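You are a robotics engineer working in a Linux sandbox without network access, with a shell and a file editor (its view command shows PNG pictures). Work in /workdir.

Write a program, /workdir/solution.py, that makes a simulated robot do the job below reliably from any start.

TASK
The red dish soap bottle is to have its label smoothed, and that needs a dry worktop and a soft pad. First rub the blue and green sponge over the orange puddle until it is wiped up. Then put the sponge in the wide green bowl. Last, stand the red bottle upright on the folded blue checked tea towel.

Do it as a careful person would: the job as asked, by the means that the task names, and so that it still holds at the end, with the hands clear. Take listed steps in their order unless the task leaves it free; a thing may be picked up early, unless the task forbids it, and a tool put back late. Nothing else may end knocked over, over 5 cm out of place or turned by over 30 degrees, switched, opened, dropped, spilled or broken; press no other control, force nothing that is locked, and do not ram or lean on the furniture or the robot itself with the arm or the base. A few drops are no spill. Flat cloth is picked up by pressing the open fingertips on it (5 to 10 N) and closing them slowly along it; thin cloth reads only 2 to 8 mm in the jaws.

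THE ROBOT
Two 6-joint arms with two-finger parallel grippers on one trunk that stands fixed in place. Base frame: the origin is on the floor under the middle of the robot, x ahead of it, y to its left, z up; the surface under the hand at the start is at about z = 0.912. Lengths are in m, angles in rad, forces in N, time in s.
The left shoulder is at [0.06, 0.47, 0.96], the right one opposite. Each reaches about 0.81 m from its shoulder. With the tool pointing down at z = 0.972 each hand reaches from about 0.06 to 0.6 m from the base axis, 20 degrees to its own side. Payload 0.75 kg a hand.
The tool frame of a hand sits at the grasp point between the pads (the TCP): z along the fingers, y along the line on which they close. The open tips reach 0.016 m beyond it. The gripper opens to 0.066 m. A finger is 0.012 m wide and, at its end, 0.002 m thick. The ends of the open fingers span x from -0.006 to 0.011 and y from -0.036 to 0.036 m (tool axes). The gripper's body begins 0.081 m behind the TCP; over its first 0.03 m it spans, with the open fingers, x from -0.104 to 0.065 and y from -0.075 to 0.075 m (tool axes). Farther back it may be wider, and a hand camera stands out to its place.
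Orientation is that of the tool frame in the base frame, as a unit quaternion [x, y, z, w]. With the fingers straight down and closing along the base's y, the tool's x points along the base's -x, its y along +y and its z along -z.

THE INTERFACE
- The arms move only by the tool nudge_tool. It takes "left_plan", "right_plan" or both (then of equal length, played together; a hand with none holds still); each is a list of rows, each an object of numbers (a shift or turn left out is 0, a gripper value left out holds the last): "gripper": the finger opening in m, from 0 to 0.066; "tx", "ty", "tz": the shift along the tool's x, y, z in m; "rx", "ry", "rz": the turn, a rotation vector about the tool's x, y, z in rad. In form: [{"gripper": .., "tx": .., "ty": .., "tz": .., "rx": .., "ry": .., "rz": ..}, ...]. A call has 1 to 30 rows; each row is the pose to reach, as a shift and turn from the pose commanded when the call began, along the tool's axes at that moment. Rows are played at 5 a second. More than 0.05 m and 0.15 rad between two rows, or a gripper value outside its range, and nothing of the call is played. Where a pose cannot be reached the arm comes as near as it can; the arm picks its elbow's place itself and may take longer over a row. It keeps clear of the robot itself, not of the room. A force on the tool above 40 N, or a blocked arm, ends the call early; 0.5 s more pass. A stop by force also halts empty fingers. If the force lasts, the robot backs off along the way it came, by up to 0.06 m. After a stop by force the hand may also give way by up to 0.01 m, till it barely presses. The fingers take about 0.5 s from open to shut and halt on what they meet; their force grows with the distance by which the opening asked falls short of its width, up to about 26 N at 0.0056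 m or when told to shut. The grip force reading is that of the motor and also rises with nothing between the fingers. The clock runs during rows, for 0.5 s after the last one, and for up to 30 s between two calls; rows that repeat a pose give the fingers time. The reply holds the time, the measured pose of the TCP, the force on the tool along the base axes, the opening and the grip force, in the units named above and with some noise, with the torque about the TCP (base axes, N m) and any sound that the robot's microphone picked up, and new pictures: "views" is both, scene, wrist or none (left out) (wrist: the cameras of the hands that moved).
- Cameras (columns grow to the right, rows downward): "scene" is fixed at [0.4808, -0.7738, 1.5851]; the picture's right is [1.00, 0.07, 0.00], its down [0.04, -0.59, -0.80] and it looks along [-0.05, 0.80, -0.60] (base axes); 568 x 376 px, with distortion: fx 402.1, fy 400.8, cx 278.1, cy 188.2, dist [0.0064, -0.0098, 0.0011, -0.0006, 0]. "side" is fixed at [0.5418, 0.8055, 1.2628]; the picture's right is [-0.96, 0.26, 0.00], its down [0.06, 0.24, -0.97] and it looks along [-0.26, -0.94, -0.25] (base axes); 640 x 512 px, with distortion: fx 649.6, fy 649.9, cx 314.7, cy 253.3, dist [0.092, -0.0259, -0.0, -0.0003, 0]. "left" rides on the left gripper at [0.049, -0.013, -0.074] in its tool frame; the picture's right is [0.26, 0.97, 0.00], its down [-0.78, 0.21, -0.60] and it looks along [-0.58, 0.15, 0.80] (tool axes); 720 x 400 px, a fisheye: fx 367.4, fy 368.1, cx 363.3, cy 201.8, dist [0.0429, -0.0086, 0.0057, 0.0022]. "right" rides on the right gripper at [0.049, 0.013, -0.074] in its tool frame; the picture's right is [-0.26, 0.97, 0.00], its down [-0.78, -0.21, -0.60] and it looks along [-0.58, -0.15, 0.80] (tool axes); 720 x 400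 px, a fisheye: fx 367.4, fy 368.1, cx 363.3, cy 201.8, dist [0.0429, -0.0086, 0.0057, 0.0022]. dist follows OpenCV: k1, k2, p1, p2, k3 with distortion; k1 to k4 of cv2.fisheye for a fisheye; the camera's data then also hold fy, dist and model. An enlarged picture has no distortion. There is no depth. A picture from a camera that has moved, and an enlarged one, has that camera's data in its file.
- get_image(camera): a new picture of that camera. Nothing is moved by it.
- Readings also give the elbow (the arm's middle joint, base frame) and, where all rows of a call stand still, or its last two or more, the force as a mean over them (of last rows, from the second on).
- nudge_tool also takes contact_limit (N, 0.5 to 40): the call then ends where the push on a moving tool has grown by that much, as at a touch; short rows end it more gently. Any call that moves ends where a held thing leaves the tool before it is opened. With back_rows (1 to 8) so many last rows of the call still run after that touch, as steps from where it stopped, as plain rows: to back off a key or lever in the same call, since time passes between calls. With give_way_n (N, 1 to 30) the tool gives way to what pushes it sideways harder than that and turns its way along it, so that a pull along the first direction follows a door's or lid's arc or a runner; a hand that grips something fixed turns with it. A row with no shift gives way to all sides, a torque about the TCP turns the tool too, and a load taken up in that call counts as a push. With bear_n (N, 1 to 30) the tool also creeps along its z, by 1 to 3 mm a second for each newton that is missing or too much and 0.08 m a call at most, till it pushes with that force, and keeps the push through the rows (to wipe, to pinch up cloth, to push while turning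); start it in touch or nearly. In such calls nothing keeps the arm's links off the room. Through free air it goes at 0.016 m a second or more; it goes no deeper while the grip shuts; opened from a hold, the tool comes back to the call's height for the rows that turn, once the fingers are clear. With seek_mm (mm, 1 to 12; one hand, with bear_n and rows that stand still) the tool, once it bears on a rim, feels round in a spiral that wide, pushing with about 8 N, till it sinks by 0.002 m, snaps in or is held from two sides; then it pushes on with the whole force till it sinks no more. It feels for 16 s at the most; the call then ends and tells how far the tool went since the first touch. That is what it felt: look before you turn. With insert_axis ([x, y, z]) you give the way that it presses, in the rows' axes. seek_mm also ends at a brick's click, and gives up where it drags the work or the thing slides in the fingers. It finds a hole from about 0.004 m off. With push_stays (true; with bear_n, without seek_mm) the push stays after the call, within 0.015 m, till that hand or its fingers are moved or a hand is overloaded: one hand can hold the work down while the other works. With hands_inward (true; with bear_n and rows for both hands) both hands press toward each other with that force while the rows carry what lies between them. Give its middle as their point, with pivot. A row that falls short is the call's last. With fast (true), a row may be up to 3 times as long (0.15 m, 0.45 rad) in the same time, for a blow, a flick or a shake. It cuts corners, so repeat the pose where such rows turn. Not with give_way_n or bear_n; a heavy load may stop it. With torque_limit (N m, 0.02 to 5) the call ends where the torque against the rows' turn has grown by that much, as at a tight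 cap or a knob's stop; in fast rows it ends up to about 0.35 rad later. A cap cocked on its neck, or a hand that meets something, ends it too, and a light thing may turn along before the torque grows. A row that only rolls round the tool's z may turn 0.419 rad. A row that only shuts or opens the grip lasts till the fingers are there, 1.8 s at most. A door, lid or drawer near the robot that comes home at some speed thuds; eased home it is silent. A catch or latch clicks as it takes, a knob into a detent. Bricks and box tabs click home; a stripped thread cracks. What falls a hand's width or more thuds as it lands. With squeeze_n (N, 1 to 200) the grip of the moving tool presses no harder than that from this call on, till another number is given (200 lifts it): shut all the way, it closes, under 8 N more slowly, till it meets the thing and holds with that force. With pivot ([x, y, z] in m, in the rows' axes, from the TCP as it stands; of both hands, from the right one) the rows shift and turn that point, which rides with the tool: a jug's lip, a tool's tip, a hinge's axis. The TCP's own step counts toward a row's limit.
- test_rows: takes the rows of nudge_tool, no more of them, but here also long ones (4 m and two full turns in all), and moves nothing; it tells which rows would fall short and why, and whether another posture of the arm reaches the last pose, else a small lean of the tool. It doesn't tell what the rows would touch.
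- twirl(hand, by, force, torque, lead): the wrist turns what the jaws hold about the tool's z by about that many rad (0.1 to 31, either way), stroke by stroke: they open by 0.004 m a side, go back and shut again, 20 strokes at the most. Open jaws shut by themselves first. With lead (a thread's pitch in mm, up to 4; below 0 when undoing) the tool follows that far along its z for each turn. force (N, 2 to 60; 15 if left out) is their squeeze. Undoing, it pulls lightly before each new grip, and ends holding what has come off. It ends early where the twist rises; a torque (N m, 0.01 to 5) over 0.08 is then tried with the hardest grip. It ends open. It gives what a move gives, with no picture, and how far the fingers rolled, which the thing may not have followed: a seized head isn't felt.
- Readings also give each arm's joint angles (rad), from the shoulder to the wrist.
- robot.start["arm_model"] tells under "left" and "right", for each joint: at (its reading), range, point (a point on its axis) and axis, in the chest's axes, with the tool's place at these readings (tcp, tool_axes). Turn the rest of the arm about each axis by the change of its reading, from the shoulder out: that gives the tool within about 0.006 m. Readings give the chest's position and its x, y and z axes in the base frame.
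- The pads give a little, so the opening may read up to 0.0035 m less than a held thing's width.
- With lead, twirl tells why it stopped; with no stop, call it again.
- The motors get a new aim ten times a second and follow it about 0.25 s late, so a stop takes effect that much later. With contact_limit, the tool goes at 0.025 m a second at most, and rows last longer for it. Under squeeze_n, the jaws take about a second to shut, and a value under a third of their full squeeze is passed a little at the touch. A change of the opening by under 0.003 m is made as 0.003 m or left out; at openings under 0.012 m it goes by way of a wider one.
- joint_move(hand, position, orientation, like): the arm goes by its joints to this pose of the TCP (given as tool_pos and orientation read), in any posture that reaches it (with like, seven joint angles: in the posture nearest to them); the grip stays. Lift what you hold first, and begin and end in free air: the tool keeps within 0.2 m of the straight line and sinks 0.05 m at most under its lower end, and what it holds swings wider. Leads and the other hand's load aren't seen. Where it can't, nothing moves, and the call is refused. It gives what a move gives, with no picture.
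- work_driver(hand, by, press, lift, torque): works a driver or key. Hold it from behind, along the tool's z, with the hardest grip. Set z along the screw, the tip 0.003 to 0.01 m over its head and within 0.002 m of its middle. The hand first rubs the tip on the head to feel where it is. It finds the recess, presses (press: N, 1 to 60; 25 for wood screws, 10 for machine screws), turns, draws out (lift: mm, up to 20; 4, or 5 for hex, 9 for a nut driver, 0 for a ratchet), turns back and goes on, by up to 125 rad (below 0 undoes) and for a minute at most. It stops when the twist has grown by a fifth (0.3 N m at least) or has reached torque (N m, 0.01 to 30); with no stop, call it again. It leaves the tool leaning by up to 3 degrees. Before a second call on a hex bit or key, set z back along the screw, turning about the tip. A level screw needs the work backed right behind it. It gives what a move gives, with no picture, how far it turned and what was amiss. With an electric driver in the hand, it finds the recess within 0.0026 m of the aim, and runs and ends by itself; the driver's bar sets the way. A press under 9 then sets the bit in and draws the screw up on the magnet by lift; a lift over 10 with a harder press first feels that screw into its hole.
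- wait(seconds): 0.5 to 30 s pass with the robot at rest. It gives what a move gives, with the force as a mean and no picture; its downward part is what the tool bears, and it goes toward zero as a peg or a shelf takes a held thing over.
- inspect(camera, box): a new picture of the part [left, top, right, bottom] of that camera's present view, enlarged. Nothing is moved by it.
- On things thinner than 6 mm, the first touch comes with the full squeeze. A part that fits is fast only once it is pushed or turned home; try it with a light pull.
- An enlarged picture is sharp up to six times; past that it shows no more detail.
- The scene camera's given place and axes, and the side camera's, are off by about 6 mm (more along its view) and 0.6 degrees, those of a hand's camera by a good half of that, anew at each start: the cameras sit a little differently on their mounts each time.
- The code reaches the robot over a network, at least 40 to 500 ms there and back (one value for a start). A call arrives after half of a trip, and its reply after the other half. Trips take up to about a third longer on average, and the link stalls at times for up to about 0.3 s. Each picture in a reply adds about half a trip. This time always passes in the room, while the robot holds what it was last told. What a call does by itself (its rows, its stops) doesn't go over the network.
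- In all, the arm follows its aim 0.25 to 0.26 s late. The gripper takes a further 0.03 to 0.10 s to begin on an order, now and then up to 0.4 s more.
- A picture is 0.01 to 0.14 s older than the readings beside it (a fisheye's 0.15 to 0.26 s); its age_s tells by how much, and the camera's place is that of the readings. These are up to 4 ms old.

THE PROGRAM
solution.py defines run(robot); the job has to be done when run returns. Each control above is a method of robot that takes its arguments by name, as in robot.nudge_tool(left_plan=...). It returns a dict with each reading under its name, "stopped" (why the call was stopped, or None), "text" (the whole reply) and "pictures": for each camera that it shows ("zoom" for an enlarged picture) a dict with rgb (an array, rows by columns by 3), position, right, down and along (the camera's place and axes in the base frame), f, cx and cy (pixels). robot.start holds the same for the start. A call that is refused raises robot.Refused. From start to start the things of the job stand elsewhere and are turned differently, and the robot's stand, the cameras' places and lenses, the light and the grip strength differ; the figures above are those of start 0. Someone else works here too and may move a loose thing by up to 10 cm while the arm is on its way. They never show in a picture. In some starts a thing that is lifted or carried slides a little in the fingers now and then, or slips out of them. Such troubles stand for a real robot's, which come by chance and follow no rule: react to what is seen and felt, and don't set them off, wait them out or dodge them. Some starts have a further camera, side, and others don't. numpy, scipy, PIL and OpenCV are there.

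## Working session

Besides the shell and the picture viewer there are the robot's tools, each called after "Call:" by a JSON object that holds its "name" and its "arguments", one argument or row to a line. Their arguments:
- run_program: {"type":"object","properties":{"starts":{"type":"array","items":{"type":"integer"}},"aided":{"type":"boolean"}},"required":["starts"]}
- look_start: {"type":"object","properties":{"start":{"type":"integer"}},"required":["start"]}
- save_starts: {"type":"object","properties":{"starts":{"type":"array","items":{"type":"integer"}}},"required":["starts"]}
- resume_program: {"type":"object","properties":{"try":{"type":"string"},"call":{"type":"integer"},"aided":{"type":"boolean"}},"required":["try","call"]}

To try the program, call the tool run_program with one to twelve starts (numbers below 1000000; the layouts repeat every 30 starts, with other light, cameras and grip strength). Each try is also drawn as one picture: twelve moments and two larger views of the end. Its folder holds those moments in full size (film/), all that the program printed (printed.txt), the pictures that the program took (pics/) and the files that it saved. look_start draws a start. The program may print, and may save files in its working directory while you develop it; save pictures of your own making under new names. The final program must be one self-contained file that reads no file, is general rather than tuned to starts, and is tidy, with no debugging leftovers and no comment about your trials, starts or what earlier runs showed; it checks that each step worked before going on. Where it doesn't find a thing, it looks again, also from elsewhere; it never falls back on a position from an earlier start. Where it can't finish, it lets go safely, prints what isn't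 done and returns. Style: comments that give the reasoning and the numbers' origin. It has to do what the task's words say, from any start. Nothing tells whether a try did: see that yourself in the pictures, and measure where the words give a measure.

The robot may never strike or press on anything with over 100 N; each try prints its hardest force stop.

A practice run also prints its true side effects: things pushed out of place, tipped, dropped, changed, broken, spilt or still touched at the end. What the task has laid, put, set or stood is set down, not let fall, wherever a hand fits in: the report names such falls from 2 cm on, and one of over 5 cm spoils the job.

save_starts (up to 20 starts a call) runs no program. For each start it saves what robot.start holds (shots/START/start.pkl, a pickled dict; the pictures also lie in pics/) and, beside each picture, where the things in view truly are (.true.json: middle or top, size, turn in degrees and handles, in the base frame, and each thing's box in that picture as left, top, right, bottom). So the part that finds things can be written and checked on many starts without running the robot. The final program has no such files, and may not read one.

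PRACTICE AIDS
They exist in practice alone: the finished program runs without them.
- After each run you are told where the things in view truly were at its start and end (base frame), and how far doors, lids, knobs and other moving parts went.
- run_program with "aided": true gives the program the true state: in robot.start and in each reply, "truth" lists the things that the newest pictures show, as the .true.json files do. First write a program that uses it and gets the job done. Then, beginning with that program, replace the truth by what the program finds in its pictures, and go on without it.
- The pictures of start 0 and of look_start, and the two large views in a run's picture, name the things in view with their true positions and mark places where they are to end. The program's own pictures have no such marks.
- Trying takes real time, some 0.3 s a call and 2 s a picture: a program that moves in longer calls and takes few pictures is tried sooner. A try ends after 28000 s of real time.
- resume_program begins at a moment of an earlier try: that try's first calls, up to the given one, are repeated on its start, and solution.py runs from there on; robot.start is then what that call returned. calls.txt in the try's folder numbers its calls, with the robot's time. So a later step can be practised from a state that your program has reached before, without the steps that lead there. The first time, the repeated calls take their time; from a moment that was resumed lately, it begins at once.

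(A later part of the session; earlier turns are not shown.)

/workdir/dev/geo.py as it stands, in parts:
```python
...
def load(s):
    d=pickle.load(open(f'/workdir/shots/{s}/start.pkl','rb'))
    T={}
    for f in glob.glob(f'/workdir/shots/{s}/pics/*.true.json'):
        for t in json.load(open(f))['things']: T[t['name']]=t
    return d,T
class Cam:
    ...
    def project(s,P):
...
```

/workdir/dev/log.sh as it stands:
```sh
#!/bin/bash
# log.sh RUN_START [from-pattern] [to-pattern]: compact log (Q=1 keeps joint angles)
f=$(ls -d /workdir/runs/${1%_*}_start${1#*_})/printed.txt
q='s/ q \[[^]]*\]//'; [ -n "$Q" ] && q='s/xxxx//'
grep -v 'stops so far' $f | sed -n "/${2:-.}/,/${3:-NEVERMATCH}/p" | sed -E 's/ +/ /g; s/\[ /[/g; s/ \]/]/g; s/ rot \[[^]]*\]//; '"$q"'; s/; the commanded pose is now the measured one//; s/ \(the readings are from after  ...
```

View /workdir/start0/pics/000_scene.png

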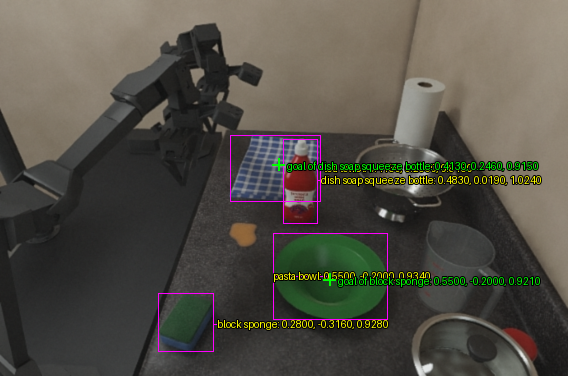

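```bash
cd /workdir && cat dev/geo.py | head -40; ls shots | head -50; ls shots/0 shots/0/pics; cat shots/0/pics/000_scene.true.json | head -60; ls runs/011_start17/pics | tail -30; ls runs/011_start17
```

```text
import pickle,json,glob,numpy as np,cv2
from scipy.spatial.transform import Rotation as Rot
def load(s):
    d=pickle.load(open(f'/workdir/shots/{s}/start.pkl','rb'))
    T={}
    for f in glob.glob(f'/workdir/shots/{s}/pics/*.true.json'):
        for t in json.load(open(f))['things']: T[t['name']]=t
    return d,T
class Cam:
    def __init__(s,p):
        s.rgb=p.get('rgb'); s.pos=np.array(p['position'],float)
        s.R=np.array([p['right'],p['down'],p['along']],float).T
        u,_,vt=np.linalg.svd(s.R); s.R=u@vt
        s.K=np.array([[p['f'],0,p['cx']],[0,p.get('fy',p['f']),p['cy']],[0,0,1.]])
        s.dist=np.array(p.get('dist',[0]*5),float); s.fish=p.get('model')=='fisheye'
    def project(s,P):
        Q=(np.atleast_2d(P)-s.pos)@s.R
        if s.fish:
            r=np.hypot(Q[:,0],Q[:,1]); th=np.arctan2(r,Q[:,2]); k=s.dist
            d=th*(1+k[0]*th**2+k[1]*th**4+k[2]*th**6+k[3]*th**8)
            xy=Q[:,:2]*(d/np.maximum(r,1e-9))[:,None]
        else:
            x,y=Q[:,0]/Q[:,2],Q[:,1]/Q[:,2]; k1,k2,p1,p2,k3=s.dist; r2=x*x+y*y
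            g=1+k1*r2+k2*r2**2+k3*r2**3
            xy=np.c_[x*g+2*p1*x*y+p2*(r2+2*x*x),y*g+p1*(r2+2*y*y)+2*p2*x*y]
        return xy*[s.K[0,0],s.K[1,1]]+s.K[:2,2]
    def rays(s,uv):
        uv=np.atleast_2d(np.asarray(uv,float)).reshape(-1,1,2)
        xy=(cv2.fisheye.undistortPoints(uv,s.K,s.dist) if s.fish else cv2.undistortPoints(uv,s.K,s.dist)).reshape(-1,2)
        v=np.c_[xy,np.ones(len(xy))]; return (v/np.linalg.norm(v,axis=1)[:,None])@s.R.T
    def onplane(s,uv,z):
        r=s.rays(uv); return s.pos+r*((z-s.pos[2])/r[:,2])[:,None]
def ortho(c,z=0.912,x0=0.15,x1=0.95,y0=-0.7,y1=0.55,res=0.002):
    xs=np.arange(x1,x0,-res); ys=np.arange(y1,y0,-res)
    X,Y=np.meshgrid(xs,ys,indexing='ij'); P=np.c_[X.ravel(),Y.ravel(),np.full(X.size,z)]
    uv=c.project(P).astype(np.float32).reshape(X.shape+(2,))
    return cv2.remap(c.rgb,uv[...,0],uv[...,1],cv2.INTER_LINEAR)
0
1
10
11
12
13
14
15
16
17
18
19
2
20
21
22
23
24
25
26
27
28
29
3
30
31
32
33
34
35
36
37
38
39
4
5
6
7
8
9
shots/0:
pics
start.pkl

shots/0/pics:
000_left.json
000_left.png
000_left.true.json
000_right.json
000_right.png
000_right.true.json
000_scene.json
000_scene.png
000_scene.true.json
000_side.json
000_side.png
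000_side.true.json
{"time_s": 0.0, "things": [{"name": "block sponge", "centre": [0.28, -0.316, 0.928], "corners": [[0.321, -0.281, 0.941], [0.263, -0.265, 0.915], [0.239, -0.351, 0.915], [0.297, -0.367, 0.915]], "top_z": 0.944, "box": [158, 293, 213, 351]}, {"name": "pasta bowl", "centre": [0.55, -0.2, 0.934], "size": [0.23, 0.226, 0.045], "yaw": -90.0, "tilt": 0, "foot_top_z": [0.912, 0.957], "box": [273, 233, 387, 319]}, {"name": "dish soap squeeze bottle", "centre": [0.483, 0.019, 1.024], "size": [0.078, 0.05, 0.225], "yaw": -1.0, "tilt": 0, "foot_top_z": [0.912, 1.137], "box": [283, 139, 317, 223]}, {"name": "tea towel", "centre": [0.418, 0.25, 0.915], "corners": [[0.547, 0.407, 0.913], [0.319, 0.422, 0.914], [0.293, 0.092, 0.913], [0.524, 0.08, 0.913]], "top_z": 0.928, "own_corners": [[0.293, 0.092, 0.913], [0.298, 0.093, 0.915], [0.297, 0.1, 0.916], [0.297, 0.105, 0.918]], "lies_open": 0.26, "box": [230, 135, 320, 201]}, {"name": "top left unit drawer", "centre": [0.506, 0.17, 0.776], "handles": [[0.203, 0.17, 0.796]], "moves": "slides", "axis": [-1.0, 0.0, 0.0], "now": 0.0, "shut_open": [0.0, 0.6]}]}074_scene.json
074_scene.png
075_scene.json
075_scene.png
076_scene.json
076_scene.png
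077_scene.json
077_scene.png
078_scene.json
078_scene.png
080_left.json
080_left.png
084_left.json
084_left.png
086_left.json
086_left.png
089_left.json
089_left.png
091_left.json
091_left.png
102_scene.json
102_scene.png
103_side.json
103_side.png
111_scene.json
111_scene.png
112_scene.json
112_scene.png
113_side.json
113_side.png
calls.txt
dbg_01_puddle.jpg
dbg_02_sponge.jpg
dbg_03_sponge.jpg
dbg_04_sponge.jpg
dbg_05_sponge.jpg
dbg_06_dirt.jpg
dbg_07_dirt.jpg
dbg_08_dirt.jpg
dbg_09_inbowl.jpg
dbg_10_bottle.jpg
dbg_11_bottle.jpg
dbg_12_bottle.jpg
dbg_13_bottle.jpg
dbg_14_bottle.jpg
film
film.png
pics
printed.txt
solution.py
```

```bash
cd /workdir && Q=1 W=230 dev/log.sh 011_17 "standing the"
```

```text
===== standing the bottle on the towel
bottle by scene [0.4474 0.0522 0.912] yaw 88.8 fit 0.73
towel by scene [0.41 0.304 0.912] yaw 90.0 fit 0.65
bowl by scene [0.5444 -0.1309 0.912] fit 1.00
 [116.5 l] p [0.3473 0.1626 1.1106] err [-0.2 2.6 -3.9] F [-1.9, -1.1, 6.6] w 0.066 g 0.0 q [0.82 -0.32 2.01 0.02 0.51 -0.01] 
bottle near [0.4546 0.0373 0.9093] yaw 89.9 fit 0.84
bottle first [0.4516 0.0393 0.9093] yaw 89.7 lean [0.2 0.5] fit 0.98
 [119.5 l] p [0.3614 0.1403 1.1109] err [0.2 0.6 -0.9] F [0.8, 0.7, 8.7] w 0.066 g 0.1 q [0.83 -0.22 2.35 0.01 -0.58 -0.] {'swing': 1}
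 [121.1 l] p [0.3751 0.1247 1.1049] err [0.4 -0.2 -6.9] F [-7.8, 9.0, -0.9] w 0.066 g 0.1 q [0.83 -0.15 2.29 0.01 -0.58 -0.] 
bottle 0.12 miss [2.5 -5.2 9.2] [0.4576 0.028 0.9116] yaw 86.6 lean [-1.3 -0.4] fit 0.88
 [123.6 l] p [0.4073 0.0853 1.1137] err [-0.5 -0.8 -0.4] F [-8.2, 10.1, 1.1] w 0.066 g 0.0 q [0.83 0.01 2.11 -0.02 -0.61 0.02] 
bottle 0.075 miss [-1.6 3. -0.6] [0.4569 0.0301 0.9107] yaw 81.8 lean [-1.4 -0.8] fit 0.88
 [126.0 l] p [0.4336 0.0587 1.1134] err [1. 0. 0.3] F [-8.7, 10.2, -1.1] w 0.066 g 0.0 q [0.83 0.12 1.97 0. -0.59 0.] 
bottle 0.035 miss [-1.5 0.2 -0.3] [0.4571 0.0316 0.9106] yaw 74.7 lean [-1. -1.] fit 0.74
 [128.3 l] p [0.4559 0.0332 1.1126] err [0.3 0.3 -0.5] F [-8.6, 10.4, 0.2] w 0.066 g 0.0 q [0.84 0.22 1.83 0.01 -0.53 -0.01] 
bottle 0.0 miss [-0.5 -0. 0.9] [0.4576 0.0338 0.9111] yaw 71.0 lean [-0.4 -1.2] fit 0.71
 [131.0 l] p [0.456 0.0327 1.1126] err [0.1 -0.5 0.] F [-8.9, 11.0, 0.1] w 0.0265 g 29.8 q [0.84 0.22 1.83 0.02 -0.53 -0.02] 
 [133.2 l] p [0.4515 0.0372 1.1224] err [3.3 -4.1 -23.2] F [5.4, -5.8, -15.8] w 0.0265 g 29.7 q [0.84 0.18 1.83 0.02 -0.44 -0.03] 
 [135.0 l] p [0.4475 0.0403 1.1436] err [-0.7 -1. -2.] F [2.5, -3.1, -16.5] w 0.0265 g 30.6 q [0.84 0.14 1.82 0. -0.43 0.] 
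 [136.6 l] p [0.4461 0.0566 1.1435] err [0.7 1.4 -2.1] F [14.6, -14.9, -6.7] w 0.0265 g 30.1 q [0.82 0.1 1.87 0.03 -0.45 -0.04] 
 [138.6 l] p [0.4385 0.1088 1.1473] err [0.4 2.6 1.7] F [14.8, -12.6, -5.0] w 0.0265 g 29.8 q [0.76 -0.02 2.03 0.01 -0.5 -0.01] 
 [140.8 l] p [0.428 0.1728 1.1464] err [-0.8 0.6 0.8] F [12.7, -12.7, -6.0] w 0.0265 g 30.3 q [0.68 -0.18 2.21 -0. -0.51 0.] 
 [142.9 l] p [0.4181 0.238 1.1493] err [-1.3 -0.1 3.7] F [15.0, -10.2, -7.9] w 0.0265 g 29.6 q [0.58 -0.34 2.35 0.04 -0.5 -0.03] 
 [145.1 l] p [0.4099 0.3045 1.1459] err [-0.1 0.5 0.3] F [15.0, -7.9, -7.5] w 0.0265 g 30.2 q [0.45 -0.49 2.46 0.04 -0.47 -0.03] 
towel by scene [0.41 0.304 0.912] yaw 90.0 fit 0.48
towel by side [0.418 0.3 0.912] yaw 84.0 fit 0.66
 [148.2 l] p [0.4086 0.3068 1.1281] err [-1.3 2.3 2.5] F [-2.9, -0.3, 4.3] w 0.0265 g 29.5 q [0.44 -0.46 2.52 0. -0.55 0.] 
 [151.0 l] p [0.4093 0.3067 1.1167] err [0.7 -0.1 -11.4] F [-0.3, 0.8, 7.3] w 0.0265 g 29.3 q [0.44 -0.43 2.54 0. -0.62 0.] {'bear_n': 5}
 [153.8 l] p [0.4092 0.3065 1.1177] err [-0.1 -0.2 1.] F [-2.1, 1.4, 3.4] w 0.0656 g 0.2 q [0.44 -0.43 2.54 0. -0.62 0.] 
 [156.2 l] p [0.3454 0.3354 1.1287] err [-0.8 -0.5 2.5] F [13.6, -5.4, -0.2] w 0.0656 g 0.0 q [0.45 -0.76 2.7 0.02 -0.47 -0.01] 
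 [158.5 l] p [0.3439 0.336 1.1239] err [-1.5 0.6 -4.8] F [-5.6, 6.3, -9.4] w 0.0656 g 0.1 q [0.44 -0.7 2.23 -0.01 0.66 0.01] {'swing': 1}
 [161.5 l] p [0.2208 0.2155 1.1597] err [0.5 -0.9 -2.3] F [-5.3, 9.5, -11.5] w 0.0656 g 0.0 q [1.01 -0.24 1.5 -0. 1.74 -0.] 
bottle by scene [0.4037 0.3139 0.912] yaw 115.7 fit 0.71
towel by scene [0.41 0.304 0.912] yaw 90.0 fit 0.46
towel by side [0.422 0.3 0.912] yaw 84.0 fit 0.58
Done: the puddle is wiped up, the sponge is in the bowl, and the bottle stands on the towel.
```

```bash
cd /workdir && python3 - <<'E'
import cv2,numpy as np,sys,json
sys.path.insert(0,'dev')
from geo import *
ims=[]
for s in (0,3,6,8,21,22):
    d,T=load(s); c=Cam(d['pictures']['side']); t=T['tea towel']
    uv=c.project(np.array(t['corners'])); x0,y0=(uv.min(0)-30).astype(int); x1,y1=(uv.max(0)+30).astype(int)
    im=c.rgb[max(0,y0):y1,max(0,x0):x1,::-1]; ims.append(cv2.resize(im,(760,330)))
    print(s,t['centre'],t['corners'],t['top_z'])
cv2.imwrite('dev/b.png',np.vstack([np.hstack(ims[i:i+2]) for i in (0,2,4)]))
E
```

```text
0 [0.418, 0.25, 0.915] [[0.547, 0.407, 0.913], [0.319, 0.422, 0.914], [0.293, 0.092, 0.913], [0.524, 0.08, 0.913]] 0.928
3 [0.518, 0.2, 0.915] [[0.647, 0.357, 0.913], [0.419, 0.371, 0.914], [0.393, 0.042, 0.913], [0.624, 0.03, 0.913]] 0.928
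6 [0.518, 0.25, 0.915] [[0.647, 0.407, 0.913], [0.419, 0.422, 0.914], [0.393, 0.092, 0.913], [0.624, 0.08, 0.913]] 0.928
8 [0.518, 0.3, 0.915] [[0.647, 0.457, 0.913], [0.42, 0.471, 0.914], [0.393, 0.142, 0.913], [0.624, 0.13, 0.913]] 0.928
21 [0.518, 0.3, 0.915] [[0.647, 0.457, 0.913], [0.419, 0.472, 0.914], [0.393, 0.142, 0.913], [0.624, 0.13, 0.913]] 0.928
22 [0.518, 0.25, 0.915] [[0.647, 0.407, 0.913], [0.419, 0.422, 0.914], [0.393, 0.092, 0.913], [0.624, 0.08, 0.913]] 0.928
```

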